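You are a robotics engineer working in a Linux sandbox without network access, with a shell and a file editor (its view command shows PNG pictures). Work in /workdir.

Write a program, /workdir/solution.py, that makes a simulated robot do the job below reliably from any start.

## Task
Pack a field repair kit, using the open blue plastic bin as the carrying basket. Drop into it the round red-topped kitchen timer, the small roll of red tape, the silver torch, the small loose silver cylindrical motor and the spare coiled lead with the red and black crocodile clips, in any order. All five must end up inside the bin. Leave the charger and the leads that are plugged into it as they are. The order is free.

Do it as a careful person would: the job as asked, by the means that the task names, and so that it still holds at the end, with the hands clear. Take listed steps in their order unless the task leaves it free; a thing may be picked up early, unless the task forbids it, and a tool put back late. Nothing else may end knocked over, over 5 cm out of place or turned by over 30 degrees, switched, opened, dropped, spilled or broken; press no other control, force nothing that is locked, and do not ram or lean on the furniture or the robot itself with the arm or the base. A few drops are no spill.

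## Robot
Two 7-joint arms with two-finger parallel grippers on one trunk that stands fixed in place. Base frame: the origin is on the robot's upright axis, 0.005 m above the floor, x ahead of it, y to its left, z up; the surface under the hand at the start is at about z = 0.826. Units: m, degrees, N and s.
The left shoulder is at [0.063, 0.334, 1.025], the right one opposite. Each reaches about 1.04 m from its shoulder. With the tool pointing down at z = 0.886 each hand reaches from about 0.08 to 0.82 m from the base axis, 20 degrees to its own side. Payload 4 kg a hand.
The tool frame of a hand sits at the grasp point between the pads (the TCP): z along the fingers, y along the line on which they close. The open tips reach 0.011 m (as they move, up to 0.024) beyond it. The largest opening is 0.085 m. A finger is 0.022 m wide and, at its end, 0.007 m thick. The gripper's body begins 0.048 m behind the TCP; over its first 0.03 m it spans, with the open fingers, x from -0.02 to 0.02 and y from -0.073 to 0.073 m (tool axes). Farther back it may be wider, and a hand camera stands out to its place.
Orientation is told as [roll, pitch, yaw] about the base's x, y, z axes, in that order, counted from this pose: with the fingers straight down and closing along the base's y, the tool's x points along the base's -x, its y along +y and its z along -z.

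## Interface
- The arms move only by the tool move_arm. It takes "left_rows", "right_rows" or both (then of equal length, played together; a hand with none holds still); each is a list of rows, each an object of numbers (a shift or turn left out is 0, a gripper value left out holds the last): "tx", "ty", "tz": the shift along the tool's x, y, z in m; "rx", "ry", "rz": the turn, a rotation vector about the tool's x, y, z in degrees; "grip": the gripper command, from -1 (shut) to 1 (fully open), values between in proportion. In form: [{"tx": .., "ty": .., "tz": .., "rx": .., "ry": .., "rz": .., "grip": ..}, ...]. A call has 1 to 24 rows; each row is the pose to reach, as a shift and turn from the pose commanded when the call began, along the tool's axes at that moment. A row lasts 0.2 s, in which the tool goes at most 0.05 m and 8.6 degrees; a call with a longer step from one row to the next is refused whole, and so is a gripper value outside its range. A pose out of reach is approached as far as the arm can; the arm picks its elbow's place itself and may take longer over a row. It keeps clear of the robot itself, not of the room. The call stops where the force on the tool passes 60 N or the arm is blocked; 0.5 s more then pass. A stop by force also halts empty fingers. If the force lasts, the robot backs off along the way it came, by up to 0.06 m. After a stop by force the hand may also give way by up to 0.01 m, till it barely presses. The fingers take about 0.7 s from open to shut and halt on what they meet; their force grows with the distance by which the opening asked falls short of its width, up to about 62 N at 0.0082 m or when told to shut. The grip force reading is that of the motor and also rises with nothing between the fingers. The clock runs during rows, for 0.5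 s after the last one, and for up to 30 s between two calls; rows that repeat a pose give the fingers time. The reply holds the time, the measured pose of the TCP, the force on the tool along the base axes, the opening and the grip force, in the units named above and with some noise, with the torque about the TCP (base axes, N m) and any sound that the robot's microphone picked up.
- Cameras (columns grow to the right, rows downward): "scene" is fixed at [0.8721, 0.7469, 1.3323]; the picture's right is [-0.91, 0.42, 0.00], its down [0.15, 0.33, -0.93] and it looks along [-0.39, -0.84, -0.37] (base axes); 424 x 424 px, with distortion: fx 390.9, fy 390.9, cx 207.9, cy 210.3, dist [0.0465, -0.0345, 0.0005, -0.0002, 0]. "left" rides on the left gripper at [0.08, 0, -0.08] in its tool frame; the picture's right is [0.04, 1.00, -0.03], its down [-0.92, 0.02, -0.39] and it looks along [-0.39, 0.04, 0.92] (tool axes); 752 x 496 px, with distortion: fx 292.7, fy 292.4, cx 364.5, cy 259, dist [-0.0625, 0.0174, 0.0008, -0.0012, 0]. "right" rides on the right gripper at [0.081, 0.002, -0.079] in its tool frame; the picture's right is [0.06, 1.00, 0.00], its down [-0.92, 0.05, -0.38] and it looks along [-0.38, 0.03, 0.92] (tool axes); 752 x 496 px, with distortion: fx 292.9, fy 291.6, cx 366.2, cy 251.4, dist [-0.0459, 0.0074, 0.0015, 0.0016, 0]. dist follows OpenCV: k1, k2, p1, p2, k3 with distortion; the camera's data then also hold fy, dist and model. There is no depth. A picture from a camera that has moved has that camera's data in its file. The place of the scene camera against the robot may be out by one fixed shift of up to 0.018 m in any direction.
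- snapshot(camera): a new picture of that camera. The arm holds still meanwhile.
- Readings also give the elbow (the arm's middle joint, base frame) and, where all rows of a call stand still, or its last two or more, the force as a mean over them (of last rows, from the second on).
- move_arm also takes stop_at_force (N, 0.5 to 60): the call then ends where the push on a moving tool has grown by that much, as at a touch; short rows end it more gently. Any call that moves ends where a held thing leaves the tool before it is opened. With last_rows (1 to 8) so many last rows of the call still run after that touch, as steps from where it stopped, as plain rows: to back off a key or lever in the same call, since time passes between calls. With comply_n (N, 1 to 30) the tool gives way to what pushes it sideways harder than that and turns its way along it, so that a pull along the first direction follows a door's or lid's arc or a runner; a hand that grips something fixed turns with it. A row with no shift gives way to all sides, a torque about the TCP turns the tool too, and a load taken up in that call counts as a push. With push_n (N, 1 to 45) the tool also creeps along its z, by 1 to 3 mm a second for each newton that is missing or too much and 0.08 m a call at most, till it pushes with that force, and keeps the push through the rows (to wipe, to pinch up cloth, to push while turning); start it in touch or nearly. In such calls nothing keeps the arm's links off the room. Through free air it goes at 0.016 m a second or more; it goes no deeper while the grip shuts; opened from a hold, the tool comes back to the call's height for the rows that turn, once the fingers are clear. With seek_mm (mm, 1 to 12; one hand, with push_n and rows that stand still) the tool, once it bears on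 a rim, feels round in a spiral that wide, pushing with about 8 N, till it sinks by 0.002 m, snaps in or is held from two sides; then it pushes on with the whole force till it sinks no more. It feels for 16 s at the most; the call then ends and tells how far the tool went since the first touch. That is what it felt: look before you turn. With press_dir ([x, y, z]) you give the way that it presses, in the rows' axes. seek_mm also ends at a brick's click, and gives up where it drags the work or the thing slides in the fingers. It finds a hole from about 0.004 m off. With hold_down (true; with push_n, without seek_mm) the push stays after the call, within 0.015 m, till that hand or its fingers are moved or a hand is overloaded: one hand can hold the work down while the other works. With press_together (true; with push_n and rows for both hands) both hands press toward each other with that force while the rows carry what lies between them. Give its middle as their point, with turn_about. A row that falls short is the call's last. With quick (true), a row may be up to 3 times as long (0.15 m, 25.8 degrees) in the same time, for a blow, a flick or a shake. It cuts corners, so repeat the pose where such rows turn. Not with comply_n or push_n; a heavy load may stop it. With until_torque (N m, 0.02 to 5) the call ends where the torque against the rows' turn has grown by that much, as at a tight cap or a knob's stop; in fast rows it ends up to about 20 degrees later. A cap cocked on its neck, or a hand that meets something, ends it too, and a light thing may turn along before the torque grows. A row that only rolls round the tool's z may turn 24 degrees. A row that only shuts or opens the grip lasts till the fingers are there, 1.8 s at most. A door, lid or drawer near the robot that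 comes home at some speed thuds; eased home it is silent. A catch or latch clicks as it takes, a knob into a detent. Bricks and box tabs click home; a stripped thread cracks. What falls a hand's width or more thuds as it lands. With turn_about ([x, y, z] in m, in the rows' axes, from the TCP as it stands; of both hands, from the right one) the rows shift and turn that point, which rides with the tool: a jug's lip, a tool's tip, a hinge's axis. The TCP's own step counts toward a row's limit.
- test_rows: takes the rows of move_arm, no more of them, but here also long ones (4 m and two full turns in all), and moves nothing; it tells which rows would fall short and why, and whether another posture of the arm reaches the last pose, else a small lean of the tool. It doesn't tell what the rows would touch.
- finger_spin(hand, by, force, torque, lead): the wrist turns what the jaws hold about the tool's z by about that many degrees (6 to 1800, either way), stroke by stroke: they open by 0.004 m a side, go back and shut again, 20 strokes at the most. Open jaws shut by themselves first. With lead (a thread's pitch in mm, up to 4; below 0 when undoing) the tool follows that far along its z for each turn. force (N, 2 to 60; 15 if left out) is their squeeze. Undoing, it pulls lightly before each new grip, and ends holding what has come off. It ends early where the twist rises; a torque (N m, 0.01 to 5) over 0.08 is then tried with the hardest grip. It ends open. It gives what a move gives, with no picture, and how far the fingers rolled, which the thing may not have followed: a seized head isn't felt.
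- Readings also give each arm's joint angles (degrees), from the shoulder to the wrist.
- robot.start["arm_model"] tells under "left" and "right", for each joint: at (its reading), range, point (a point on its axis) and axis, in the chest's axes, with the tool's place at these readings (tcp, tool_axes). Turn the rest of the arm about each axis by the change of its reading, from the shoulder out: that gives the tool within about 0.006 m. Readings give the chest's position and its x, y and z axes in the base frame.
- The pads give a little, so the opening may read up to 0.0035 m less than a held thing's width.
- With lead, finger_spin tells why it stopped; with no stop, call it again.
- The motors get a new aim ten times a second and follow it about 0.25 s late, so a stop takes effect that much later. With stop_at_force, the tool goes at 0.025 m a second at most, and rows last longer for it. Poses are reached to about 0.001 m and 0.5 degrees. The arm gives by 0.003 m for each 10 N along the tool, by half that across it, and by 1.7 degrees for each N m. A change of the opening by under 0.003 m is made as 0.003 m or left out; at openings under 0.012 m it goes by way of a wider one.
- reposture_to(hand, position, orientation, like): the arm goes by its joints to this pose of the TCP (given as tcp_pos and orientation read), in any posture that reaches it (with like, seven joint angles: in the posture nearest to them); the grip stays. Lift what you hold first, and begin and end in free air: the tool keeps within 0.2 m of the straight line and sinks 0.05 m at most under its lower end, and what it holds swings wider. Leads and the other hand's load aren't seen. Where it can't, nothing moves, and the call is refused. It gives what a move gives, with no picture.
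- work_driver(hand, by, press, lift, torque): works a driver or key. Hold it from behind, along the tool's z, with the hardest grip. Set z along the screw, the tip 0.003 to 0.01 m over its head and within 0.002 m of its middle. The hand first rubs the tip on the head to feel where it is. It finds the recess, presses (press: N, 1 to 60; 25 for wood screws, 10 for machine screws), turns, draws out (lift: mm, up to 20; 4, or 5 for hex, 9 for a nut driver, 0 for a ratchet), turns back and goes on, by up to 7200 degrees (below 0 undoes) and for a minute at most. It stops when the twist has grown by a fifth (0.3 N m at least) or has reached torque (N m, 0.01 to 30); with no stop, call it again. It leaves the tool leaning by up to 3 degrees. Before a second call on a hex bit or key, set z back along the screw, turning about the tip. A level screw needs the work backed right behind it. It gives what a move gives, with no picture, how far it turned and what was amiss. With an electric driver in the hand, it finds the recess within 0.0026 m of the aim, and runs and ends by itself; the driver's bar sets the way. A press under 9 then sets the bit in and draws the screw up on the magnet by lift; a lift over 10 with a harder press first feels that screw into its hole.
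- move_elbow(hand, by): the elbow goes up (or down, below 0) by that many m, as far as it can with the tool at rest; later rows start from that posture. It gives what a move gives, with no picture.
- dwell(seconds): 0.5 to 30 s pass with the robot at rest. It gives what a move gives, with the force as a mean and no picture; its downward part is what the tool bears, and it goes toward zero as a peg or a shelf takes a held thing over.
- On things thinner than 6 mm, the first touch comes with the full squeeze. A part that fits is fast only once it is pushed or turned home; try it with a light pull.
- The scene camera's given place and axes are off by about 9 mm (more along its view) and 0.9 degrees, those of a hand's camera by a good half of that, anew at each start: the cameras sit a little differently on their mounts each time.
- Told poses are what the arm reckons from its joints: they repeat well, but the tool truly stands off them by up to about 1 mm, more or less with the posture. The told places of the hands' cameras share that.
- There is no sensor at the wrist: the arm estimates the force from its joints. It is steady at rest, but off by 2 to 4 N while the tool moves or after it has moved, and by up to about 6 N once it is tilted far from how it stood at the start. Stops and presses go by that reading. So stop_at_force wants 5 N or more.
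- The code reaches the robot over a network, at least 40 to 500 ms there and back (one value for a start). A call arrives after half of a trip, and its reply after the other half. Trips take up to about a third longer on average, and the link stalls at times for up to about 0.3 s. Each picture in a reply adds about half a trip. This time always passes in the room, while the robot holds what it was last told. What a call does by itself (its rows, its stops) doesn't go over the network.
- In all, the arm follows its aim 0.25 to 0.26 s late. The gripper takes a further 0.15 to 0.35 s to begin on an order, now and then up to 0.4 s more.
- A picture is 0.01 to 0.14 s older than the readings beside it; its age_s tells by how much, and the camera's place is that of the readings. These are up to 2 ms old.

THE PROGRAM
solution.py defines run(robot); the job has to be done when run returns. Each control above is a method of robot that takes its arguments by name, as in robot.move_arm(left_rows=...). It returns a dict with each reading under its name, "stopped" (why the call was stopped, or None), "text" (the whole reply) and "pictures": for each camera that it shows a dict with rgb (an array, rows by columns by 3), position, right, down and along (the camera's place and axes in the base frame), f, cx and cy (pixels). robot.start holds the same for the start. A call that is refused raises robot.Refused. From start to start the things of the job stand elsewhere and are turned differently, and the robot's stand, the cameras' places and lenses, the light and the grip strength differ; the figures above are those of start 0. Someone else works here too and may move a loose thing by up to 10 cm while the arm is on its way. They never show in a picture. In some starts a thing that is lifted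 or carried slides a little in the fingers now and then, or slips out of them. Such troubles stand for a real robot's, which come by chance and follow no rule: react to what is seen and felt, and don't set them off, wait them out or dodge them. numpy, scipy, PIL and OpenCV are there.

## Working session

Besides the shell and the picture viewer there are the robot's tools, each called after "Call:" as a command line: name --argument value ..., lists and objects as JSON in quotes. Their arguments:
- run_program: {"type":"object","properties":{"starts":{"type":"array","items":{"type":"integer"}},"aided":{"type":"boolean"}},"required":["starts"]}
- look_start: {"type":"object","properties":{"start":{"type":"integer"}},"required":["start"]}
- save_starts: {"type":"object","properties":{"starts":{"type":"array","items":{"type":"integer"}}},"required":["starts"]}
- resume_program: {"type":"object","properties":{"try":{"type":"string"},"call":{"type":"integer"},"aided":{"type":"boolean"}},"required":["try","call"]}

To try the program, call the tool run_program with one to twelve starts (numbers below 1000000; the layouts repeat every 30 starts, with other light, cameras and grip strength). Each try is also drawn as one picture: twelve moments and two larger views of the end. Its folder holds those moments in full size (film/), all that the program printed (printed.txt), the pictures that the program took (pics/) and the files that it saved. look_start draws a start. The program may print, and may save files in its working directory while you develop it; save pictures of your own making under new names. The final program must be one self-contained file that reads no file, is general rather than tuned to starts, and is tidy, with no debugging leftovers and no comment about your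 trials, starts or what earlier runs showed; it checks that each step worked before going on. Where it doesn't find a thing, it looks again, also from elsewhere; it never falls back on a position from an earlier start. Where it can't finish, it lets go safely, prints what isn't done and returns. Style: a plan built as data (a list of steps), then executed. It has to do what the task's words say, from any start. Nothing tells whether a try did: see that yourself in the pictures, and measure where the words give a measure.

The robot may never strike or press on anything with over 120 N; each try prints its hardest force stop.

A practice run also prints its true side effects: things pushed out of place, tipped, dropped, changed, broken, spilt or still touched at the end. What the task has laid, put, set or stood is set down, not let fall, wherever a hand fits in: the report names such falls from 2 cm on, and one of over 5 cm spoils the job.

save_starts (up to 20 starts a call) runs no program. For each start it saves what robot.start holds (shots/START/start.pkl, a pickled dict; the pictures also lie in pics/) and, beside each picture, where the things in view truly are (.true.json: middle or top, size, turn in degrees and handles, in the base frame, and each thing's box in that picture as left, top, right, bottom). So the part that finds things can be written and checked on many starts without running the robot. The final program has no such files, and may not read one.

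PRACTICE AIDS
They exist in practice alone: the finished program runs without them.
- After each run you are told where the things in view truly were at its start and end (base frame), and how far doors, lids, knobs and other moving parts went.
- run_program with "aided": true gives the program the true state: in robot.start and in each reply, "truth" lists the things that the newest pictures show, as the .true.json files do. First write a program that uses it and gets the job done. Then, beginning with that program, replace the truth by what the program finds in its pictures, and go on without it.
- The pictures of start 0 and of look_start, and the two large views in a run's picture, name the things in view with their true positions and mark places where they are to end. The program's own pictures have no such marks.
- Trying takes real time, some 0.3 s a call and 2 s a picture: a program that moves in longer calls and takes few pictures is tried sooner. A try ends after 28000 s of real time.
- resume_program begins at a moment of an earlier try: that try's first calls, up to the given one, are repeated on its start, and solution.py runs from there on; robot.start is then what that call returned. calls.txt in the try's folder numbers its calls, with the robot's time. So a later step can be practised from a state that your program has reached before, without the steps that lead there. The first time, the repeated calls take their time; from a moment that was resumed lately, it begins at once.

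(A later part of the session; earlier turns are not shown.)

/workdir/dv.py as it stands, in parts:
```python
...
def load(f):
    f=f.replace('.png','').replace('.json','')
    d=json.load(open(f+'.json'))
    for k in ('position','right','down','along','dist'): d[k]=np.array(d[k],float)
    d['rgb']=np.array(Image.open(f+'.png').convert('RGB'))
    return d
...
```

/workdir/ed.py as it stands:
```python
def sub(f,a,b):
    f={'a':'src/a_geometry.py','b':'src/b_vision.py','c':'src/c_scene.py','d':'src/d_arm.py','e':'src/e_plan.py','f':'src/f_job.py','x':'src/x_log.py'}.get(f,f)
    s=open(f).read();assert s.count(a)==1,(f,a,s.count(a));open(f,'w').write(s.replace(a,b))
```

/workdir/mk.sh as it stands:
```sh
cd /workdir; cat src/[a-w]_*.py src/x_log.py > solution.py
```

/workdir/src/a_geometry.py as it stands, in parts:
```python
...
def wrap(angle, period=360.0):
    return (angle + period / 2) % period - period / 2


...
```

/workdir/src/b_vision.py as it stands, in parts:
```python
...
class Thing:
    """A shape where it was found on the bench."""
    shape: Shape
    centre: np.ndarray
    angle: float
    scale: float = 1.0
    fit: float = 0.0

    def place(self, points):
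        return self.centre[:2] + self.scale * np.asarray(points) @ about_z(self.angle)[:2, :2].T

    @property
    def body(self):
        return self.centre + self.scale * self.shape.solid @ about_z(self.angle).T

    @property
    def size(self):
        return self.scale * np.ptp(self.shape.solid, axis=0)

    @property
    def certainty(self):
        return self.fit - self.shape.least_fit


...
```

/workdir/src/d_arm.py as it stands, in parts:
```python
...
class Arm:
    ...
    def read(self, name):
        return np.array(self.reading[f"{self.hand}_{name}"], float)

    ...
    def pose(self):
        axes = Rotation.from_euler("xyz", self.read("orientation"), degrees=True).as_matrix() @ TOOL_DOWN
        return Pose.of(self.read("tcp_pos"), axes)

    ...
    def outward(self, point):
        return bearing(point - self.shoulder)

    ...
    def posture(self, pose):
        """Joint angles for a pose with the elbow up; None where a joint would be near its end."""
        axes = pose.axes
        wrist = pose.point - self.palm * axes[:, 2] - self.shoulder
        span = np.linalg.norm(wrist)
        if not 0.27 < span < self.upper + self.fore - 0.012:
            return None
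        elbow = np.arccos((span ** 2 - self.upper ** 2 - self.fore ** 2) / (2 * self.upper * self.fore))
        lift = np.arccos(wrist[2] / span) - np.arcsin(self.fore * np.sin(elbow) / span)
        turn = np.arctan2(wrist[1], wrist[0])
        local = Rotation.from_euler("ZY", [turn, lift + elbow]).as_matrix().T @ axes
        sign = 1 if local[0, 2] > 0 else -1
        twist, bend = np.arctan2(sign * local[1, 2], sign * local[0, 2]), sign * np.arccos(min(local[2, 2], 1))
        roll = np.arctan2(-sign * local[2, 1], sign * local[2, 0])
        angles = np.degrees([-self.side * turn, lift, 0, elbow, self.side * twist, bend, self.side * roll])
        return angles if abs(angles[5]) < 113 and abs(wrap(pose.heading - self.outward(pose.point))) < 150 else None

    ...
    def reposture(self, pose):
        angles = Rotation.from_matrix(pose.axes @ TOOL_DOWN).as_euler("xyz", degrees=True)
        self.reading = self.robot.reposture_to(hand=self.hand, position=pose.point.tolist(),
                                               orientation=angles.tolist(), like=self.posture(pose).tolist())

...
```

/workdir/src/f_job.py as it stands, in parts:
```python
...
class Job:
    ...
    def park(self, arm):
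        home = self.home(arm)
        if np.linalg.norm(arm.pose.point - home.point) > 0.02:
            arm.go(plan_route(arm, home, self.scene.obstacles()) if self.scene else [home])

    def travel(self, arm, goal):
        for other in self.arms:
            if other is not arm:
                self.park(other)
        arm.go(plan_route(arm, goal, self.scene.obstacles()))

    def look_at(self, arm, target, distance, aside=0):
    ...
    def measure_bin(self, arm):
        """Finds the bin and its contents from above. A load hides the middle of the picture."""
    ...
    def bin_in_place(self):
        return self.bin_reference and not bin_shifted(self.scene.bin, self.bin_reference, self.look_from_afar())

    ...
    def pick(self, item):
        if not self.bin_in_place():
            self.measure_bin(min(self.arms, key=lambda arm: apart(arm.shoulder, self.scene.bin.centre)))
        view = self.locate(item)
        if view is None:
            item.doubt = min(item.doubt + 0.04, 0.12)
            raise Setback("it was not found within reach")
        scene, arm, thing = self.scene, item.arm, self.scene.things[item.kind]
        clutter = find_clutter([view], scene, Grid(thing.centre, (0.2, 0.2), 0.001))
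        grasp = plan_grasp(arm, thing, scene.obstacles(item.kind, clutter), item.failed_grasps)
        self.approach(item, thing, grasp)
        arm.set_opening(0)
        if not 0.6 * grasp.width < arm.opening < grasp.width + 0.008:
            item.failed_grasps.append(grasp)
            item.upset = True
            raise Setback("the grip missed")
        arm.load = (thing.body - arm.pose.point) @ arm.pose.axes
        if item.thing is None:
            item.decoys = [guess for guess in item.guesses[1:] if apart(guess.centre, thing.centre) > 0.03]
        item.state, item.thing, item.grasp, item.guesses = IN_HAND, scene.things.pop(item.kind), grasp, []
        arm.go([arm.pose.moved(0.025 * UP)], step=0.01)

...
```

Call:
run_program --starts '[7,10,11,12,13,14]' --aided true

```text
start 7: the program ran to its end; ended at 456 s after 204 calls; force stops 0; side effects: none; picture: runs/014_start7/film.png
truly, at the start (base frame, m): crocodile clip lead middle [0.842, -0.148, 0.844], turned -95.0 degrees; parts bin middle [0.417, -0.109, 0.9], turned -166.0 degrees; torch middle [0.524, 0.283, 0.856], turned 93.0 degrees; kitchen timer middle [0.653, 0.021, 0.855], turned 113.0 degrees; insulating tape middle [0.576, -0.34, 0.847], turned -45.0 degrees; spare flywheel motor middle [0.754, -0.225, 0.844], turned -65.0 degrees; timer dial middle [0.653, 0.021, 0.886], turned to 0.0 degrees (shut 0.0, open 355.0); dart magazine middle [0.703, -0.35, 0.848], turned -100.0 degrees
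truly, at the end (base frame, m): crocodile clip lead middle [0.45, -0.168, 0.865], turned -103.0 degrees; parts bin middle [0.417, -0.109, 0.9], turned -166.0 degrees; torch middle [0.413, -0.13, 0.86], turned 71.0 degrees; kitchen timer middle [0.377, -0.071, 0.856], turned -53.0 degrees; insulating tape middle [0.464, -0.152, 0.848], turned -48.0 degrees; spare flywheel motor middle [0.447, -0.017, 0.845], turned 1.0 degrees; rev button middle [0.608, -0.664, 0.866], slid to -0.0 (shut 0.0, open 0.002)
truly, parts that move: timer dial turns from 0 (shut) to 355 (open) degrees: 0 at the start, 0 to 0.2 on the way, 0.2 at the end; rev button slides from 0 (shut) to 2 (open) mm: -0 at the start, -0 to -0 on the way, -0 at the end; left flywheel turns from 0 (shut) to 360 (open) degrees: 0 at the start, 0 to 0 on the way, 0 at the end; right flywheel turns from 0 (shut) to 360 (open) degrees: 0 at the start, 0 to 0 on the way, 0 at the end; cell button slides from 0 (shut) to 2 (open) mm: -0 at the start, -0 to -0 on the way, -0 at the end; charger start button slides from 0 (shut) to 2 (open) mm: -0 at the start, -0 to -0 on the way, -0 at the end; charge current dial turns from 0 (shut) to 250 (open) degrees: 50 at the start, 50 to 50 on the way, 50 at the end; upper feed lip turns from 0 (shut) to 10 (open) degrees: -0 at the start, -0 to -0 on the way, -0 at the end
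pack motor - it is no longer seen at its place
All five things are in the bin.

start 10: the program ran to its end; ended at 387 s after 198 calls; force stops 0; side effects: none; picture: runs/014_start10/film.png
truly, at the start (base frame, m): crocodile clip lead middle [0.774, -0.086, 0.846], turned -94.0 degrees; parts bin middle [0.33, -0.201, 0.904], turned -18.0 degrees; torch middle [0.282, 0.186, 0.859], turned -119.0 degrees; kitchen timer middle [0.577, 0.061, 0.857], turned 150.0 degrees; insulating tape middle [0.537, -0.408, 0.849], turned 78.0 degrees; spare flywheel motor middle [0.531, -0.102, 0.847], turned 53.0 degrees; timer dial middle [0.577, 0.061, 0.889], turned to 0.0 degrees (shut 0.0, open 355.0); dart magazine middle [0.636, -0.294, 0.851], turned -99.0 degrees; charge current dial middle [0.681, 0.017, 0.873], turned to 50.0 degrees (shut 0.0, open 250.0); yellow pack main plug middle [0.644, 0.192, 0.844], turned 67.0 degrees
truly, at the end (base frame, m): crocodile clip lead middle [0.346, -0.144, 0.865], turned -102.0 degrees; parts bin middle [0.33, -0.201, 0.904], turned -18.0 degrees; torch middle [0.307, -0.18, 0.863], turned -113.0 degrees; kitchen timer middle [0.364, -0.184, 0.859], turned 166.0 degrees; insulating tape middle [0.339, -0.261, 0.85], turned 89.0 degrees; rev button middle [0.545, -0.615, 0.868], slid to -0.0 (shut 0.0, open 0.002); left flywheel middle [0.601, -0.559, 0.887], turned to 0.0 degrees (shut 0.0, open 360.0); right flywheel middle [0.599, -0.601, 0.887], turned to 0.0 degrees (shut 0.0, open 360.0); marker pen middle [0.574, 0.389, 0.849], turned -82.0 degrees
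truly, parts that move: timer dial turns from 0 (shut) to 355 (open) degrees: 0 at the start, 0 to 0.3 on the way, 0.3 at the end; charge current dial turns from 0 (shut) to 250 (open) degrees: 50 at the start, 50 to 50 on the way, 50 at the end; rev button slides from 0 (shut) to 2 (open) mm: -0 at the start, -0 to -0 on the way, -0 at the end; left flywheel turns from 0 (shut) to 360 (open) degrees: 0 at the start, 0 to 0 on the way, 0 at the end; right flywheel turns from 0 (shut) to 360 (open) degrees: 0 at the start, 0 to 0 on the way, 0 at the end; cell button slides from 0 (shut) to 2 (open) mm: -0 at the start, -0 to -0 on the way, -0 at the end; charger start button slides from 0 (shut) to 2 (open) mm: -0 at the start, -0 to -0 on the way, -0 at the end; magazine follower slides from 0 (shut) to 69 (open) mm: -0 at the start, -0 to -0 on the way, -0 at the end
All five things are in the bin.

start 11: the program ran to its end; ended at 409 s after 198 calls; force stops 0; side effects: none; picture: runs/014_start11/film.png
truly, at the start (base frame, m): crocodile clip lead middle [0.796, -0.053, 0.864], turned -93.0 degrees; parts bin middle [0.383, 0.092, 0.919], turned -103.0 degrees; torch middle [0.301, 0.346, 0.879], turned 58.0 degrees; kitchen timer middle [0.585, -0.067, 0.875], turned 43.0 degrees; insulating tape middle [0.549, -0.374, 0.866], turned 58.0 degrees; spare flywheel motor middle [0.63, -0.179, 0.865], turned 140.0 degrees; timer dial middle [0.585, -0.067, 0.907], turned to 0.0 degrees (shut 0.0, open 355.0); charge current dial middle [0.702, 0.05, 0.89], turned to 50.0 degrees (shut 0.0, open 250.0)
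truly, at the end (base frame, m): crocodile clip lead middle [0.441, 0.069, 0.884], turned -159.0 degrees; parts bin middle [0.383, 0.092, 0.919], turned -103.0 degrees; torch middle [0.382, 0.061, 0.883], turned 165.0 degrees; kitchen timer middle [0.421, 0.114, 0.876], turned 77.0 degrees; insulating tape middle [0.33, 0.134, 0.867], turned 148.0 degrees; spare flywheel motor middle [0.366, 0.107, 0.866], turned 17.0 degrees; rev button middle [0.568, -0.587, 0.886], slid to -0.0 (shut 0.0, open 0.002); right flywheel middle [0.622, -0.573, 0.904], turned to 0.0 degrees (shut 0.0, open 360.0); left flywheel middle [0.625, -0.531, 0.904], turned to 0.0 degrees (shut 0.0, open 360.0); marker pen middle [0.592, 0.425, 0.866], turned -81.0 degrees
truly, parts that move: timer dial turns from 0 (shut) to 355 (open) degrees: 0 at the start, 0 to 0 on the way, 0 at the end; charge current dial turns from 0 (shut) to 250 (open) degrees: 50 at the start, 50 to 50 on the way, 50 at the end; rev button slides from 0 (shut) to 2 (open) mm: -0 at the start, -0 to -0 on the way, -0 at the end; right flywheel turns from 0 (shut) to 360 (open) degrees: 0 at the start, 0 to 0 on the way, 0 at the end; left flywheel turns from 0 (shut) to 360 (open) degrees: 0 at the start, 0 to 0 on the way, 0 at the end; cell button slides from 0 (shut) to 2 (open) mm: -0 at the start, -0 to -0 on the way, -0 at the end; charger start button slides from 0 (shut) to 2 (open) mm: -0 at the start, -0 to -0 on the way, -0 at the end; magazine follower slides from 0 (shut) to 70 (open) mm: -0 at the start, -0 to -0 on the way, -0 at the end
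All five things are in the bin.

start 12: the program ran to its end; ended at 388 s after 206 calls; force stops 0; side effects: none; picture: runs/014_start12/film.png
truly, at the start (base frame, m): crocodile clip lead middle [0.831, 0.07, 0.858], turned -85.0 degrees; parts bin middle [0.373, -0.002, 0.914], turned 165.0 degrees; torch middle [0.427, 0.406, 0.869], turned 112.0 degrees; kitchen timer middle [0.595, 0.167, 0.869], turned 149.0 degrees; insulating tape middle [0.687, -0.312, 0.861], turned 87.0 degrees; spare flywheel motor middle [0.582, 0.039, 0.859], turned 135.0 degrees; timer dial middle [0.595, 0.167, 0.901], turned to 0.0 degrees (shut 0.0, open 355.0); yellow pack main plug middle [0.662, 0.326, 0.855], turned 76.0 degrees; charge current dial middle [0.724, 0.158, 0.884], turned to 50.0 degrees (shut 0.0, open 250.0)
truly, at the end (base frame, m): crocodile clip lead middle [0.374, 0.021, 0.883], turned 15.0 degrees; parts bin middle [0.373, -0.002, 0.914], turned 165.0 degrees; torch middle [0.357, 0.024, 0.873], turned -111.0 degrees; kitchen timer middle [0.391, -0.04, 0.87], turned 150.0 degrees; insulating tape middle [0.416, 0.045, 0.862], turned 83.0 degrees; spare flywheel motor middle [0.336, -0.095, 0.86], turned 15.0 degrees; marker pen middle [0.564, 0.51, 0.86], turned -73.0 degrees; cell button middle [0.676, 0.514, 0.868], slid to -0.0 (shut 0.0, open 0.002); rev button middle [0.683, -0.485, 0.88], slid to -0.0 (shut 0.0, open 0.002)
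truly, parts that move: timer dial turns from 0 (shut) to 355 (open) degrees: 0 at the start, 0 to 0 on the way, 0 at the end; charge current dial turns from 0 (shut) to 250 (open) degrees: 50 at the start, 50 to 50 on the way, 50 at the end; cell button slides from 0 (shut) to 2 (open) mm: -0 at the start, -0 to -0 on the way, -0 at the end; rev button slides from 0 (shut) to 2 (open) mm: -0 at the start, -0 to -0 on the way, -0 at the end; charger start button slides from 0 (shut) to 2 (open) mm: -0 at the start, -0 to -0 on the way, -0 at the end; left flywheel turns from 0 (shut) to 360 (open) degrees: 0 at the start, 0 to 0 on the way, 0 at the end; upper feed lip turns from 0 (shut) to 10 (open) degrees: -0 at the start, -0 to -0 on the way, -0 at the end; right flywheel turns from 0 (shut) to 360 (open) degrees: 0 at the start, 0 to 0 on the way, 0 at the end
pack torch - it is no longer seen at its place
All five things are in the bin.

start 13: the program ran to its end; ended at 478 s after 233 calls; force stops 0; side effects: none; picture: runs/014_start13/film.png
truly, at the start (base frame, m): crocodile clip lead middle [0.787, -0.127, 0.772], turned -95.0 degrees; parts bin middle [0.376, -0.19, 0.824], turned 15.0 degrees; torch middle [0.349, 0.086, 0.784], turned 43.0 degrees; kitchen timer middle [0.592, 0.149, 0.782], turned 130.0 degrees; insulating tape middle [0.609, -0.43, 0.774], turned -123.0 degrees; spare flywheel motor middle [0.637, -0.145, 0.773], turned 172.0 degrees; timer dial middle [0.592, 0.149, 0.811], turned to 0.0 degrees (shut 0.0, open 355.0); yellow pack main plug middle [0.676, 0.128, 0.77], turned 66.0 degrees; charge current dial middle [0.705, -0.032, 0.796], turned to 50.0 degrees (shut 0.0, open 250.0); yellow pack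 black wire middle [0.723, 0.098, 0.771]; marker pen middle [0.617, 0.309, 0.774], turned -83.0 degrees; yellow pack red wire middle [0.726, 0.101, 0.771]
truly, at the end (base frame, m): crocodile clip lead middle [0.396, -0.189, 0.791], turned -113.0 degrees; parts bin middle [0.376, -0.19, 0.824], turned 15.0 degrees; torch middle [0.368, -0.185, 0.783], turned 71.0 degrees; kitchen timer middle [0.409, -0.226, 0.783], turned 144.0 degrees; insulating tape middle [0.329, -0.146, 0.775], turned -48.0 degrees; spare flywheel motor middle [0.334, -0.188, 0.774], turned 175.0 degrees; rev button middle [0.568, -0.602, 0.792], slid to -0.0 (shut 0.0, open 0.001); right flywheel middle [0.617, -0.591, 0.809], turned to 0.0 degrees (shut 0.0, open 360.0); left flywheel middle [0.62, -0.553, 0.809], turned to 0.0 degrees (shut 0.0, open 360.0)
truly, parts that move: timer dial turns from 0 (shut) to 355 (open) degrees: 0 at the start, 0 to 0.1 on the way, 0.1 at the end; charge current dial turns from 0 (shut) to 250 (open) degrees: 50 at the start, 50 to 50 on the way, 50 at the end; rev button slides from 0 (shut) to 1 (open) mm: -0 at the start, -0 to -0 on the way, -0 at the end; right flywheel turns from 0 (shut) to 360 (open) degrees: 0 at the start, 0 to 0 on the way, 0 at the end; left flywheel turns from 0 (shut) to 360 (open) degrees: 0 at the start, 0 to 0 on the way, 0 at the end; cell button slides from 0 (shut) to 1 (open) mm: -0 at the start, -0 to -0 on the way, -0 at the end; charger start button slides from 0 (shut) to 1 (open) mm: -0 at the start, -0 to -0 on the way, -0 at the end; magazine follower slides from 0 (shut) to 63 (open) mm: -0 at the start, -0 to -0 on the way, -0 at the end
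pack torch - it is no longer seen at its place
pack tape - stopped in row 9 (right hand): the held thing left the tool; the commanded pose is now the measured one
pack tape - it left the hand and is not in the bin
All five things are in the bin.

start 14: the program ran to its end; ended at 410 s after 197 calls; force stops 0; side effects: none; picture: runs/014_start14/film.png
truly, at the start (base frame, m): crocodile clip lead middle [0.829, -0.065, 0.788], turned -96.0 degrees; parts bin middle [0.44, -0.098, 0.841], turned -16.0 degrees; torch middle [0.521, 0.164, 0.8], turned -32.0 degrees; kitchen timer middle [0.653, 0.065, 0.798], turned 82.0 degrees; insulating tape middle [0.62, -0.092, 0.792], turned -135.0 degrees; spare flywheel motor middle [0.711, -0.168, 0.789], turned 12.0 degrees; timer dial middle [0.653, 0.065, 0.828], turned to 0.0 degrees (shut 0.0, open 355.0); charge current dial middle [0.748, 0.035, 0.813], turned to 50.0 degrees (shut 0.0, open 250.0); yellow pack main plug middle [0.722, 0.198, 0.786], turned 64.0 degrees; balance charger middle [0.766, 0.031, 0.795], turned -100.0 degrees; yellow pack black wire middle [0.769, 0.166, 0.787]
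truly, at the end (base frame, m): crocodile clip lead middle [0.447, -0.045, 0.812], turned 49.0 degrees; parts bin middle [0.44, -0.098, 0.841], turned -16.0 degrees; torch middle [0.419, -0.084, 0.804], turned -111.0 degrees; kitchen timer middle [0.467, -0.093, 0.8], turned 84.0 degrees; insulating tape middle [0.446, -0.166, 0.793], turned -137.0 degrees; spare flywheel motor middle [0.496, -0.045, 0.79], turned 67.0 degrees; rev button middle [0.593, -0.542, 0.809], slid to -0.0 (shut 0.0, open 0.001); right flywheel middle [0.643, -0.532, 0.825], turned to 0.0 degrees (shut 0.0, open 360.0); left flywheel middle [0.647, -0.493, 0.825], turned to 0.0 degrees (shut 0.0, open 360.0)
truly, parts that move: timer dial turns from 0 (shut) to 355 (open) degrees: 0 at the start, 0 to 0 on the way, 0 at the end; charge current dial turns from 0 (shut) to 250 (open) degrees: 50 at the start, 50 to 50 on the way, 50 at the end; rev button slides from 0 (shut) to 1 (open) mm: -0 at the start, -0 to -0 on the way, -0 at the end; right flywheel turns from 0 (shut) to 360 (open) degrees: 0 at the start, 0 to 0 on the way, 0 at the end; left flywheel turns from 0 (shut) to 360 (open) degrees: 0 at the start, 0 to 0 on the way, 0 at the end; cell button slides from 0 (shut) to 1 (open) mm: -0 at the start, -0 to -0 on the way, -0 at the end; charger start button slides from 0 (shut) to 1 (open) mm: -0 at the start, -0 to -0 on the way, -0 at the end; magazine follower slides from 0 (shut) to 64 (open) mm: -0 at the start, -0 to -0 on the way, -0 at the end
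All five things are in the bin.
```

```bash
cd /workdir; cat > ev.py <<'E'
import sys,glob,pickle,re,numpy as np
N=dict(torch='torch',timer='kitchen timer',tape='insulating tape',lead='crocodile clip lead',motor='spare flywheel motor')
for d in sorted(sum((glob.glob('runs/'+a+'*') for a in sys.argv[1].split(',')),[]),key=lambda d:int(d.split('start')[1])):
    L=pickle.load(open(d+'/views.pkl','rb'));T={};z0=None
    for l in L:
        T.update({t['name']:t for t in l['truth'] or []})
        if z0 is None and N['timer'] in T: z0=T[N['timer']]['foot_top_z'][0]
    o=d[5:];log=open(d+'/log.txt').read()
    if T:
        b=T['parts bin'];a=np.radians(b['yaw']);R=np.array([[np.cos(a),-np.sin(a)],[np.sin(a),np.cos(a)]])
        for k,n in N.items():
            t=T[n];p=(np.array(t['centre'])-b['centre'])[:2]@R
            ok=(np.abs(p)<np.array(b['size'][:2])/2).all() and t['foot_top_z'][1]<b['foot_top_z'][1]
            o+=' %s%s z%d t%d'%(k[:2],'' if ok else ' OUT',1000*(t['centre'][2]-b['foot_top_z'][0]),t['tilt'])
        o+=' | dz '+','.join('%.1f'%(1000*(float(z)-z0)) for z in re.findall(r'calibrate (\S+)',log))
    J=np.array([list(map(int,j.split(','))) for j in re.findall(r' J(\S+)',log)])
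    print(o,'| J',np.abs(J).max(0),'stops',log.count('STOP'),'shift',log.count('bin_shifted True'),'sweeps',log.count('snap left')and len(re.findall(r'snap left \S*:sweep',log))//10)
    for m in re.findall(r'snap \S+ (\w+):.*\n((?: +~.*\n)*) +# still_there (False.*)',log): print('    ',m[0],'moved' if m[1] else 'FALSE',m[2])
E
python ev.py 014; grep -h "move right" runs/014_start7/log.txt | awk '{print $1,substr($4,1,14),$5}' | awk '{if($3!=p)printf "%s; ",$0; p=$3}'
```

```text
014_start7 to z26 t0 ti z22 t0 ta z14 t0 le z31 t2 mo z11 t0 | dz 0.8,-0.1 | J [ 53  67  66 117  51 100 116] stops 0 shift 0 sweeps 2
     motor FALSE False 0.88 0.36 seen 1.00 bench 0.11
014_start10 to z27 t0 ti z23 t0 ta z14 t0 le z29 t57 mo z12 t0 | dz -0.3,0.6 | J [153  63 156 136  55 106 107] stops 0 shift 0 sweeps 2
014_start11 to z30 t0 ti z23 t0 ta z14 t0 le z31 t65 mo z13 t0 | dz -0.2,-0.1 | J [ 61  65  55 134  70 106 145] stops 0 shift 0 sweeps 2
014_start12 to z25 t36 ti z22 t0 ta z14 t0 le z35 t33 mo z12 t0 | dz -0.3,-0.5 | J [ 46  70  58 115  39 102  99] stops 0 shift 0 sweeps 2
     torch FALSE False 0.81 0.25 seen 1.00 bench 1.00
014_start13 to z20 t108 ti z20 t0 ta z12 t0 le z28 t39 mo z11 t0 | dz 0.3,-0.5 | J [160  73 140 131  50  96 100] stops 1 shift 0 sweeps 2
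     torch FALSE False 0.80 0.20 seen 0.96 bench 0.90
014_start14 to z25 t0 ti z21 t0 ta z14 t0 le z33 t33 mo z11 t0 | dz 0.1,-0.8 | J [ 51  70  79 120  90  98 132] stops 0 shift 0 sweeps 2
25 :sweep<survey J-41,-24,-25,104,-16,78,17; 27 :sweep<survey J-37,8,-56,84,13,71,-20; 29 :sweep<survey J-25,26,-50,68,27,75,-21; 31 :sweep<survey J-2,32,-40,57,33,88,-58; 33 :sweep<survey J9,41,-32,41,29,100,-84; 35 :sweep<survey J-6,29,-45,81,51,42,-46; 37 :sweep<survey J-5,39,-58,59,37,71,-10; 39 :sweep<survey J2,47,-60,42,37,95,19; 41 :sweep<survey J0,45,-66,49,39,99,40; 43 :sweep<survey J-8,6,-66,86,17,74,-38; 45 :park<sweep<su J-38,-1,3,89,-5,78,22; 92 tape:travel<lo J-14,15,-17,103,6,48,-6; 95 tape:travel<ap J-13,31,-16,97,10,42,-1; 97 tape:approach< J-11,34,-14,99,12,37,-2; 99 tape:pick<pack J-11,34,-14,99,12,38,-2; 100 tape:pick<pack J-12,32,-15,97,11,42,-1; 102 tape:travel<de J30,17,-16,96,32,69,-61; 104 tape:deliver<p J32,27,-14,108,42,51,-76; 107 tape:free_hand J29,17,-17,97,33,68,-61; 110 tape:travel<lo J14,-3,-16,100,-1,68,1; 113 lead:travel<lo J11,49,-5,42,4,70,-1; 116 lead:travel<ap J2,65,-20,34,1,56,36; 118 lead:approach< J2,67,-20,37,1,52,37; 120 lead:pick<pack J2,66,-20,37,1,52,37; 121 lead:pick<pack J2,65,-20,35,1,55,36; 123 lead:travel<de J46,11,3,106,34,54,-32; 125 lead:deliver<p J49,21,7,117,45,37,-49; 128 lead:free_hand J46,11,2,106,34,54,-33; 131 lead:travel<lo J36,-3,5,101,0,68,0; 134 motor:travel<l J17,39,17,67,-13,60,8; 137 motor:travel<a J24,63,37,35,-18,81,-70; 139 motor:approach J25,64,37,38,-19,78,-70; 141 motor:free_han J24,63,37,34,-18,83,-70; 144 motor:travel<l J17,39,17,67,-13,60,8; 147 motor:travel<a J24,63,37,36,-19,81,-69; 148 motor:approach J25,64,39,38,-20,78,-69; 150 motor:pick<pac J25,63,39,35,-20,82,-69; 152 motor:travel<d J52,12,16,101,-3,46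,-1; 154 motor:deliver< J50,21,14,114,-8,24,3; 157 motor:free_han J53,12,16,102,-2,45,-1; 160 motor:travel<l J50,-4,17,101,1,68,-1; 162 :park<sweep<re J33,-9,66,91,4,77,12; 184 :sweep<review J30,-27,16,107,12,79,-13; 186 :sweep<review J31,-2,26,91,2,70,-4; 188 :sweep<review J20,16,33,76,-13,70,12; 190 :sweep<review J34,23,37,69,-7,78,-28; 192 :sweep<review J36,33,40,57,-14,91,-57; 194 :sweep<review J34,18,23,91,-8,30,1; 196 :sweep<review J23,22,12,72,-14,62,23; 198 :sweep<review J21,30,8,57,-11,85,46; 200 :sweep<review J21,26,2,63,-5,89,69; 202 :sweep<review J40,-6,-8,95,9,73,-30; 204 :park<sweep<re J22,-5,58,91,0,77,17; 
```

```bash
cd /workdir; for s in 10 13; do for h in left right; do grep -h "move $h\|repo $h" runs/014_start$s/log.txt | awk '{print $1,substr($4,1,12),$5}' | awk -F'[J,]' '{j=$2<0?-$2:$2; k=$4<0?-$4:$4; if((j>75||k>90)&&$2!=p){if(!on)printf "[%s] ",last; printf "%s; ",$0;on=1} else if(j<=75&&k<=90){if(on)printf "[%s]\n",$0;on=0}; p=$2;last=$0}'; echo "<- $s $h"; done; done
```

```text
<- 10 left
[130 lead:travel< J-59,-35,-34,112,-30,89,52] 133 motor:travel J-137,-36,-123,87,-45,77,107; 136 motor:travel J-123,-45,-117,92,-52,65,72; 138 motor:approa J-124,-47,-119,94,-55,62,74; 141 motor:pick<p J-123,-46,-117,92,-53,65,72; 143 motor:travel J-109,-8,-101,110,-11,84,82; 145 motor:delive J-128,-26,-112,126,-28,63,105; 148 motor:free_h J-108,-9,-100,110,-11,84,83; 151 motor:travel J-120,22,-156,112,11,74,-12; 153 :park<sweep< J-119,18,-101,87,18,81,-1; 175 :sweep<revie J-137,28,-154,106,18,81,-18; 177 :sweep<revie J-131,0,-131,88,0,71,0; 179 :sweep<revie J-153,-20,-130,73,-22,74,21; 181 :sweep<revie J-139,-29,-124,66,-18,81,-18; 183 :sweep<revie J-141,-38,-122,54,-26,95,-48; 185 :sweep<revie J-137,-21,-139,89,-25,33,16; 187 :sweep<revie J-145,-25,-143,70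,-28,67,34; 189 :sweep<revie J-148,-33,-142,55,-28,90,57; 191 :sweep<revie J-144,-28,-146,61,-20,93,81; 193 :sweep<revie J-100,6,-150,94,13,74,-31; 195 :park<sweep< J-108,30,-110,87,33,88,-17; <- 10 right
<- 13 left
[140 tape:free_ha J-45,25,-75,123,14,35,17] 142 tape:travel< J-96,17,-132,120,18,58,-19; 145 lead:travel< J-147,-55,-130,55,-45,70,24; 147 lead:approac J-148,-55,-130,55,-45,70,24; 148 lead:travel< J-160,-72,-138,29,-49,74,44; 150 lead:approac J-159,-73,-138,32,-50,70,46; 153 lead:pick<pa J-160,-72,-140,30,-48,73,44; 155 lead:travel< J-83,-31,-94,121,-31,40,10; 157 lead:deliver J-97,-34,-113,129,-45,23,20; 160 lead:free_ha J-83,-31,-94,122,-32,39,11; [163 lead:travel< J-44,-19,-46,120,-21,61,29]
<- 13 right
```

```bash
cd /workdir; python - <<'E'
from ed import sub
sub('d','''    def body(self):''','''    @property
    def wound_up(self):
        """Whether a joint has drifted toward its end. With a load, more of that is put up with."""
        return np.abs(self.read("joint angles")[[0, 2, 4]]).max() > (100 if self.load is None else 165)

    def body(self):''')
sub('d','''        return angles if abs(angles[5]) < 113 and abs(wrap(pose.heading - self.outward(pose.point))) < 150 else None''','''        turned = max(abs(angles[6]), abs(wrap(pose.heading - self.outward(pose.point))))
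        return angles if abs(angles[5]) < 113 and turned < 150 else None''')
sub('f','''if self.scene else [home])

    def travel(self, arm, goal):
        for other in self.arms:
            if other is not arm:
''','''if self.scene else [home])
        if arm.wound_up:
            arm.reposture(home)

    def travel(self, arm, goal):
        for other in self.arms:
            if other is not arm or arm.wound_up:
''')
sub('f','''        if not self.bin_in_place():
            self.measure_bin(min(''','''        if not self.bin_in_place():
            self.measure_bin(min(''')
sub('ev.py',"print('    ',m[0],'moved' if m[1] else 'FALSE',m[2])","print('    ',m[0],m[2])")
E
sh mk.sh
```

```text
(no output)
```

Call:
run_program --starts '[15,16,17,18,19,40,43,34]' --aided true

```text
start 15: the program ran to its end; ended at 440 s after 215 calls; force stops 0; side effects: none; picture: runs/015_start15/film.png
truly, at the start (base frame, m): crocodile clip lead middle [0.891, -0.04, 0.877], turned -91.0 degrees; parts bin middle [0.409, -0.059, 0.931], turned 10.0 degrees; torch middle [0.504, 0.37, 0.889], turned 95.0 degrees; kitchen timer middle [0.661, 0.251, 0.889], turned 66.0 degrees; insulating tape middle [0.629, -0.258, 0.88], turned -140.0 degrees; spare flywheel motor middle [0.716, -0.081, 0.879], turned -161.0 degrees; timer dial middle [0.661, 0.251, 0.921], turned to 0.0 degrees (shut 0.0, open 355.0)
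truly, at the end (base frame, m): crocodile clip lead middle [0.345, -0.015, 0.886], turned -42.0 degrees; parts bin middle [0.407, -0.057, 0.931], turned 10.0 degrees; torch middle [0.386, -0.029, 0.891], turned -54.0 degrees; kitchen timer middle [0.381, -0.12, 0.889], turned -112.0 degrees; insulating tape middle [0.439, -0.011, 0.881], turned -99.0 degrees; rev button middle [0.684, -0.593, 0.9], slid to -0.0 (shut 0.0, open 0.002)
truly, parts that move: timer dial turns from 0 (shut) to 355 (open) degrees: 0 at the start, 0 to 0.1 on the way, 0.1 at the end; rev button slides from 0 (shut) to 2 (open) mm: -0 at the start, -0 to -0 on the way, -0 at the end; cell button slides from 0 (shut) to 2 (open) mm: -0 at the start, -0 to -0 on the way, -0 at the end; charger start button slides from 0 (shut) to 2 (open) mm: -0 at the start, -0 to -0 on the way, -0 at the end; charge current dial turns from 0 (shut) to 250 (open) degrees: 50 at the start, 50 to 50 on the way, 50 at the end; magazine follower slides from 0 (shut) to 71 (open) mm: -0 at the start, -0 to -0 on the way, -0 at the end; upper feed lip turns from 0 (shut) to 10 (open) degrees: -0 at the start, -0 to -0 on the way, -0 at the end; left flywheel turns from 0 (shut) to 360 (open) degrees: 0 at the start, 0 to 0 on the way, 0 at the end
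pack torch - the fingers no longer hold it
pack torch - it left the hand and is not in the bin
pack torch - the fingers no longer hold it
All five things are in the bin.

start 16: the program ran to its end; ended at 567 s after 296 calls; force stops 0; side effects: none; picture: runs/015_start16/film.png
truly, at the start (base frame, m): crocodile clip lead middle [0.837, -0.108, 0.78], turned -92.0 degrees; parts bin middle [0.412, -0.216, 0.831], turned 177.0 degrees; torch middle [0.445, 0.179, 0.792], turned 131.0 degrees; kitchen timer middle [0.668, 0.081, 0.79], turned -42.0 degrees; insulating tape middle [0.657, -0.423, 0.782], turned 139.0 degrees; spare flywheel motor middle [0.611, -0.151, 0.781], turned 71.0 degrees; timer dial middle [0.668, 0.081, 0.819], turned to 0.0 degrees (shut 0.0, open 355.0); yellow pack main plug middle [0.712, 0.142, 0.777], turned 69.0 degrees; marker pen middle [0.643, 0.32, 0.782], turned -80.0 degrees
truly, at the end (base frame, m): crocodile clip lead middle [0.424, -0.128, 0.788], turned -178.0 degrees; parts bin middle [0.412, -0.216, 0.831], turned 177.0 degrees; torch middle [0.415, -0.22, 0.796], turned -125.0 degrees; kitchen timer middle [0.387, -0.177, 0.791], turned 157.0 degrees; insulating tape middle [0.444, -0.259, 0.783], turned 153.0 degrees; spare flywheel motor middle [0.441, -0.275, 0.799], turned -11.0 degrees
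truly, parts that move: timer dial turns from 0 (shut) to 355 (open) degrees: 0 at the start, 0 to 0.1 on the way, 0 at the end; cell button slides from 0 (shut) to 1 (open) mm: -0 at the start, -0 to -0 on the way, -0 at the end; charge current dial turns from 0 (shut) to 250 (open) degrees: 50 at the start, 50 to 50 on the way, 50 at the end; charger start button slides from 0 (shut) to 1 (open) mm: -0 at the start, -0 to -0 on the way, -0 at the end; upper feed lip turns from 0 (shut) to 10 (open) degrees: -0 at the start, -0 to -0 on the way, -0 at the end; magazine follower slides from 0 (shut) to 63 (open) mm: -0 at the start, -0 to -0 on the way, -0 at the end; left flywheel turns from 0 (shut) to 360 (open) degrees: 0 at the start, 0 to 0 on the way, 0 at the end; right flywheel turns from 0 (shut) to 360 (open) degrees: 0 at the start, 0 to 0 on the way, 0 at the end
survey - the bin was not found
All five things are in the bin.

start 17: the program ran to its end; ended at 370 s after 196 calls; force stops 0; side effects: none; picture: runs/015_start17/film.png
truly, at the start (base frame, m): crocodile clip lead middle [0.763, 0.001, 0.784], turned -91.0 degrees; parts bin middle [0.38, -0.081, 0.836], turned -171.0 degrees; torch middle [0.448, 0.465, 0.796], turned -135.0 degrees; kitchen timer middle [0.575, 0.14, 0.794], turned 24.0 degrees; insulating tape middle [0.54, -0.3, 0.787], turned 155.0 degrees; spare flywheel motor middle [0.557, -0.093, 0.784], turned -8.0 degrees; timer dial middle [0.575, 0.14, 0.823], turned to 0.0 degrees (shut 0.0, open 355.0)
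truly, at the end (base frame, m): crocodile clip lead middle [0.388, -0.069, 0.813], turned -151.0 degrees; parts bin middle [0.38, -0.081, 0.836], turned -171.0 degrees; torch middle [0.407, -0.06, 0.8], turned 106.0 degrees; kitchen timer middle [0.357, -0.105, 0.795], turned -105.0 degrees; insulating tape middle [0.338, -0.038, 0.788], turned 128.0 degrees; spare flywheel motor middle [0.393, -0.132, 0.785], turned 147.0 degrees; rev button middle [0.575, -0.493, 0.804], slid to -0.0 (shut 0.0, open 0.001)
truly, parts that move: timer dial turns from 0 (shut) to 355 (open) degrees: 0 at the start, 0 to 0 on the way, 0 at the end; rev button slides from 0 (shut) to 1 (open) mm: -0 at the start, -0 to -0 on the way, -0 at the end; charge current dial turns from 0 (shut) to 250 (open) degrees: 50 at the start, 50 to 50 on the way, 50 at the end; cell button slides from 0 (shut) to 1 (open) mm: -0 at the start, -0 to -0 on the way, -0 at the end; charger start button slides from 0 (shut) to 1 (open) mm: -0 at the start, -0 to -0 on the way, -0 at the end; left flywheel turns from 0 (shut) to 360 (open) degrees: 0 at the start, 0 to 0 on the way, 0 at the end; right flywheel turns from 0 (shut) to 360 (open) degrees: 0 at the start, 0 to 0 on the way, 0 at the end; upper feed lip turns from 0 (shut) to 10 (open) degrees: -0 at the start, -0 to -0 on the way, -0 at the end
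All five things are in the bin.

start 18: the program ran to its end; ended at 458 s after 243 calls; force stops 0; side effects: none; picture: runs/015_start18/film.png
truly, at the start (base frame, m): crocodile clip lead middle [0.707, -0.2, 0.753], turned -97.0 degrees; parts bin middle [0.304, -0.13, 0.8], turned 174.0 degrees; torch middle [0.396, 0.209, 0.764], turned 24.0 degrees; kitchen timer middle [0.526, -0.113, 0.763], turned -65.0 degrees; insulating tape middle [0.471, -0.488, 0.756], turned -106.0 degrees; spare flywheel motor middle [0.565, -0.214, 0.754], turned 92.0 degrees; timer dial middle [0.526, -0.113, 0.792], turned to 0.0 degrees (shut 0.0, open 355.0); dart magazine middle [0.574, -0.379, 0.757], turned -102.0 degrees; yellow pack main plug middle [0.606, 0.054, 0.751], turned 64.0 degrees; marker pen middle [0.553, 0.233, 0.755], turned -85.0 degrees; magazine follower middle [0.619, -0.388, 0.757], slid to -0.0 (shut 0.0, open 0.062); yellow pack black wire middle [0.651, 0.023, 0.752]; upper feed lip middle [0.633, -0.392, 0.765], turned to -0.0 degrees (shut 0.0, open 10.0); yellow pack red wire middle [0.654, 0.026, 0.752]; charge current dial middle [0.63, -0.104, 0.777], turned to 50.0 degrees (shut 0.0, open 250.0); yellow pack balance plug middle [0.659, 0.053, 0.749], turned -2.0 degrees
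truly, at the end (base frame, m): crocodile clip lead middle [0.314, -0.188, 0.793], turned -120.0 degrees; parts bin middle [0.304, -0.13, 0.8], turned 174.0 degrees; torch middle [0.296, -0.136, 0.768], turned -70.0 degrees; kitchen timer middle [0.334, -0.095, 0.764], turned -90.0 degrees; insulating tape middle [0.269, -0.147, 0.772], turned -88.0 degrees; spare flywheel motor middle [0.295, -0.056, 0.755], turned -73.0 degrees; left flywheel middle [0.53, -0.613, 0.789], turned to 0.0 degrees (shut 0.0, open 360.0); rev button middle [0.477, -0.659, 0.773], slid to -0.0 (shut 0.0, open 0.001); right flywheel middle [0.526, -0.65, 0.789], turned to 0.0 degrees (shut 0.0, open 360.0); dart magazine middle [0.574, -0.379, 0.757], turned -102.0 degrees; torn foam dart middle [0.623, -0.479, 0.752]
truly, parts that move: timer dial turns from 0 (shut) to 355 (open) degrees: 0 at the start, 0 to 0 on the way, 0 at the end; magazine follower slides from 0 (shut) to 62 (open) mm: -0 at the start, -0 to -0 on the way, -0 at the end; upper feed lip turns from 0 (shut) to 10 (open) degrees: -0 at the start, -0 to -0 on the way, -0 at the end; charge current dial turns from 0 (shut) to 250 (open) degrees: 50 at the start, 50 to 50 on the way, 50 at the end; lower feed lip turns from 0 (shut) to 10 (open) degrees: -0 at the start, -0 to -0 on the way, -0 at the end; left flywheel turns from 0 (shut) to 360 (open) degrees: 0 at the start, 0 to 0 on the way, 0 at the end; right flywheel turns from 0 (shut) to 360 (open) degrees: 0 at the start, 0 to 0 on the way, 0 at the end; rev button slides from 0 (shut) to 1 (open) mm: -0 at the start, -0 to -0 on the way, -0 at the end
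survey - the bin was not found
All five things are in the bin.

start 19: the program ran to its end; ended at 423 s after 214 calls; force stops 0; side effects: none; picture: runs/015_start19/film.png
truly, at the start (base frame, m): crocodile clip lead middle [0.739, 0.158, 0.787], turned -84.0 degrees; parts bin middle [0.319, 0.116, 0.834], turned -167.0 degrees; torch middle [0.26, 0.393, 0.8], turned 105.0 degrees; kitchen timer middle [0.498, 0.366, 0.797], turned -99.0 degrees; insulating tape middle [0.574, -0.177, 0.789], turned -103.0 degrees; spare flywheel motor middle [0.608, 0.149, 0.787], turned -76.0 degrees; timer dial middle [0.498, 0.366, 0.826], turned to 0.0 degrees (shut 0.0, open 355.0); marker pen middle [0.483, 0.556, 0.789], turned -72.0 degrees; yellow pack main plug middle [0.578, 0.389, 0.784], turned 77.0 degrees; dart magazine middle [0.648, -0.052, 0.79], turned -89.0 degrees; cell button middle [0.587, 0.563, 0.796], slid to -0.0 (shut 0.0, open 0.001); yellow pack balance plug middle [0.631, 0.4, 0.782], turned 11.0 degrees; cell checker middle [0.597, 0.579, 0.788], turned -78.0 degrees; yellow pack black wire middle [0.631, 0.369, 0.785]; yellow pack red wire middle [0.633, 0.372, 0.785]; yellow pack black balance wire middle [0.641, 0.364, 0.781]
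truly, at the end (base frame, m): crocodile clip lead middle [0.327, 0.144, 0.818], turned -125.0 degrees; parts bin middle [0.319, 0.116, 0.834], turned -167.0 degrees; torch middle [0.346, 0.138, 0.803], turned -72.0 degrees; kitchen timer middle [0.298, 0.087, 0.797], turned 110.0 degrees; insulating tape middle [0.279, 0.153, 0.79], turned -62.0 degrees; spare flywheel motor middle [0.33, 0.043, 0.788], turned -74.0 degrees; marker pen middle [0.483, 0.556, 0.789], turned -72.0 degrees; cell button middle [0.587, 0.563, 0.796], slid to -0.0 (shut 0.0, open 0.001); cell checker middle [0.597, 0.579, 0.788], turned -78.0 degrees; yellow pack main plug middle [0.578, 0.389, 0.784], turned 77.0 degrees
truly, parts that move: timer dial turns from 0 (shut) to 355 (open) degrees: 0 at the start, 0 to 0 on the way, 0 at the end; cell button slides from 0 (shut) to 1 (open) mm: -0 at the start, -0 to -0 on the way, -0 at the end; upper feed lip turns from 0 (shut) to 10 (open) degrees: -0 at the start, -0 to -0 on the way, -0 at the end; charge current dial turns from 0 (shut) to 250 (open) degrees: 50 at the start, 50 to 50 on the way, 50 at the end; charger start button slides from 0 (shut) to 1 (open) mm: -0 at the start, -0 to -0 on the way, -0 at the end; red crocodile clip turns from 0 (shut) to 16 (open) degrees: -0 at the start, -0 to -0 on the way, -0 at the end; black crocodile clip turns from 0 (shut) to 16 (open) degrees: -0 at the start, -0 to -0 on the way, -0 at the end; magazine follower slides from 0 (shut) to 64 (open) mm: -0 at the start, -0 to -0 on the way, -0 at the end
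pack torch - it is no longer seen at its place
All five things are in the bin.

start 40: the program ran to its end; ended at 393 s after 201 calls; force stops 0; side effects: none; picture: runs/015_start40/film.png
truly, at the start (base frame, m): crocodile clip lead middle [0.774, -0.086, 0.846], turned -94.0 degrees; parts bin middle [0.33, -0.201, 0.904], turned -18.0 degrees; torch middle [0.282, 0.186, 0.859], turned -119.0 degrees; kitchen timer middle [0.577, 0.061, 0.857], turned 150.0 degrees; insulating tape middle [0.537, -0.408, 0.849], turned 78.0 degrees; spare flywheel motor middle [0.531, -0.102, 0.847], turned 53.0 degrees; timer dial middle [0.577, 0.061, 0.889], turned to 0.0 degrees (shut 0.0, open 355.0); yellow pack main plug middle [0.644, 0.192, 0.844], turned 67.0 degrees; charge current dial middle [0.681, 0.017, 0.873], turned to 50.0 degrees (shut 0.0, open 250.0); dart magazine middle [0.636, -0.294, 0.851], turned -99.0 degrees
truly, at the end (base frame, m): crocodile clip lead middle [0.385, -0.121, 0.852], turned 122.0 degrees; parts bin middle [0.33, -0.201, 0.904], turned -18.0 degrees; torch middle [0.353, -0.225, 0.863], turned 59.0 degrees; kitchen timer middle [0.308, -0.169, 0.859], turned -5.0 degrees; insulating tape middle [0.279, -0.25, 0.85], turned 154.0 degrees; spare flywheel motor middle [0.346, -0.304, 0.848], turned -16.0 degrees; rev button middle [0.545, -0.615, 0.868], slid to -0.0 (shut 0.0, open 0.002); left flywheel middle [0.601, -0.559, 0.887], turned to 0.0 degrees (shut 0.0, open 360.0); right flywheel middle [0.599, -0.601, 0.887], turned to 0.0 degrees (shut 0.0, open 360.0); marker pen middle [0.574, 0.389, 0.849], turned -82.0 degrees
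truly, parts that move: timer dial turns from 0 (shut) to 355 (open) degrees: 0 at the start, 0 to 0 on the way, 0 at the end; charge current dial turns from 0 (shut) to 250 (open) degrees: 50 at the start, 50 to 50 on the way, 50 at the end; rev button slides from 0 (shut) to 2 (open) mm: -0 at the start, -0 to -0 on the way, -0 at the end; left flywheel turns from 0 (shut) to 360 (open) degrees: 0 at the start, 0 to 0 on the way, 0 at the end; right flywheel turns from 0 (shut) to 360 (open) degrees: 0 at the start, 0 to 0 on the way, 0 at the end; cell button slides from 0 (shut) to 2 (open) mm: -0 at the start, -0 to -0 on the way, -0 at the end; charger start button slides from 0 (shut) to 2 (open) mm: -0 at the start, -0 to -0 on the way, -0 at the end; magazine follower slides from 0 (shut) to 69 (open) mm: -0 at the start, -0 to -0 on the way, -0 at the end
All five things are in the bin.

start 43: the program ran to its end; ended at 351 s after 195 calls; force stops 0; side effects: none; picture: runs/015_start43/film.png
truly, at the start (base frame, m): crocodile clip lead middle [0.787, -0.127, 0.772], turned -95.0 degrees; parts bin middle [0.376, -0.19, 0.824], turned 15.0 degrees; torch middle [0.349, 0.086, 0.784], turned 43.0 degrees; kitchen timer middle [0.592, 0.149, 0.782], turned 130.0 degrees; insulating tape middle [0.609, -0.43, 0.774], turned -123.0 degrees; spare flywheel motor middle [0.637, -0.145, 0.773], turned 172.0 degrees; timer dial middle [0.592, 0.149, 0.811], turned to 0.0 degrees (shut 0.0, open 355.0); yellow pack main plug middle [0.676, 0.128, 0.77], turned 66.0 degrees; marker pen middle [0.617, 0.309, 0.774], turned -83.0 degrees; dart magazine middle [0.658, -0.313, 0.776], turned -100.0 degrees
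truly, at the end (base frame, m): crocodile clip lead middle [0.372, -0.148, 0.813], turned -107.0 degrees; parts bin middle [0.375, -0.191, 0.824], turned 14.0 degrees; torch middle [0.365, -0.187, 0.788], turned 76.0 degrees; kitchen timer middle [0.39, -0.25, 0.796], turned -163.0 degrees; insulating tape middle [0.404, -0.2, 0.775], turned -110.0 degrees; spare flywheel motor middle [0.43, -0.233, 0.774], turned -151.0 degrees; rev button middle [0.568, -0.602, 0.792], slid to -0.0 (shut 0.0, open 0.001); right flywheel middle [0.617, -0.591, 0.809], turned to 0.0 degrees (shut 0.0, open 360.0); left flywheel middle [0.62, -0.553, 0.809], turned to 0.0 degrees (shut 0.0, open 360.0); timer dial middle [0.399, -0.278, 0.796], turned to 0.0 degrees (shut 0.0, open 355.0)
truly, parts that move: timer dial turns from 0 (shut) to 355 (open) degrees: 0 at the start, 0 to 0.2 on the way, 0 at the end; rev button slides from 0 (shut) to 1 (open) mm: -0 at the start, -0 to -0 on the way, -0 at the end; right flywheel turns from 0 (shut) to 360 (open) degrees: 0 at the start, 0 to 0 on the way, 0 at the end; left flywheel turns from 0 (shut) to 360 (open) degrees: 0 at the start, 0 to 0 on the way, 0 at the end; cell button slides from 0 (shut) to 1 (open) mm: -0 at the start, -0 to -0 on the way, -0 at the end; charge current dial turns from 0 (shut) to 250 (open) degrees: 50 at the start, 50 to 50 on the way, 50 at the end; charger start button slides from 0 (shut) to 1 (open) mm: -0 at the start, -0 to -0 on the way, -0 at the end; magazine follower slides from 0 (shut) to 63 (open) mm: -0 at the start, -0 to -0 on the way, -0 at the end
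All five things are in the bin.

start 34: the program ran to its end; ended at 467 s after 245 calls; force stops 0; side effects: none; picture: runs/015_start34/film.png
truly, at the start (base frame, m): crocodile clip lead middle [0.765, -0.183, 0.765], turned -96.0 degrees; parts bin middle [0.359, -0.18, 0.811], turned 175.0 degrees; torch middle [0.434, 0.025, 0.776], turned -115.0 degrees; kitchen timer middle [0.61, -0.051, 0.775], turned -126.0 degrees; insulating tape middle [0.542, -0.448, 0.767], turned 26.0 degrees; spare flywheel motor middle [0.689, -0.282, 0.766], turned 47.0 degrees; timer dial middle [0.61, -0.051, 0.803], turned to 0.0 degrees (shut 0.0, open 355.0); yellow pack main plug middle [0.659, 0.069, 0.762], turned 65.0 degrees; marker pen middle [0.604, 0.247, 0.767], turned -84.0 degrees; yellow pack black wire middle [0.705, 0.039, 0.764]; charge current dial middle [0.686, -0.088, 0.788], turned to 50.0 degrees (shut 0.0, open 250.0); yellow pack red wire middle [0.708, 0.042, 0.764]; yellow pack balance plug middle [0.712, 0.069, 0.761], turned -1.0 degrees; yellow pack black balance wire middle [0.714, 0.032, 0.76]; yellow pack yellow balance wire middle [0.715, 0.033, 0.76]; yellow pack red balance wire middle [0.719, 0.033, 0.76]
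truly, at the end (base frame, m): crocodile clip lead middle [0.347, -0.224, 0.806], turned -111.0 degrees; parts bin middle [0.359, -0.18, 0.811], turned 175.0 degrees; torch middle [0.36, -0.19, 0.78], turned -125.0 degrees; kitchen timer middle [0.346, -0.126, 0.775], turned -156.0 degrees; insulating tape middle [0.389, -0.215, 0.78], turned 19.0 degrees; spare flywheel motor middle [0.312, -0.188, 0.766], turned -8.0 degrees; rev button middle [0.543, -0.645, 0.784], slid to -0.0 (shut 0.0, open 0.001); left flywheel middle [0.595, -0.598, 0.801], turned to 0.0 degrees (shut 0.0, open 360.0); right flywheel middle [0.591, -0.635, 0.801], turned to 0.0 degrees (shut 0.0, open 360.0)
truly, parts that move: timer dial turns from 0 (shut) to 355 (open) degrees: 0 at the start, 0 to 0.1 on the way, 0.1 at the end; charge current dial turns from 0 (shut) to 250 (open) degrees: 50 at the start, 50 to 50 on the way, 50 at the end; rev button slides from 0 (shut) to 1 (open) mm: -0 at the start, -0 to -0 on the way, -0 at the end; left flywheel turns from 0 (shut) to 360 (open) degrees: 0 at the start, 0 to 0 on the way, 0 at the end; right flywheel turns from 0 (shut) to 360 (open) degrees: 0 at the start, 0 to 0 on the way, 0 at the end; cell button slides from 0 (shut) to 1 (open) mm: -0 at the start, -0 to -0 on the way, -0 at the end; bench socket switch turns from -10 (shut) to 10 (open) degrees: 10 at the start, 10 to 10 on the way, 10 at the end; charger start button slides from 0 (shut) to 1 (open) mm: -0 at the start, -0 to -0 on the way, -0 at the end
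All five things are in the bin.
```

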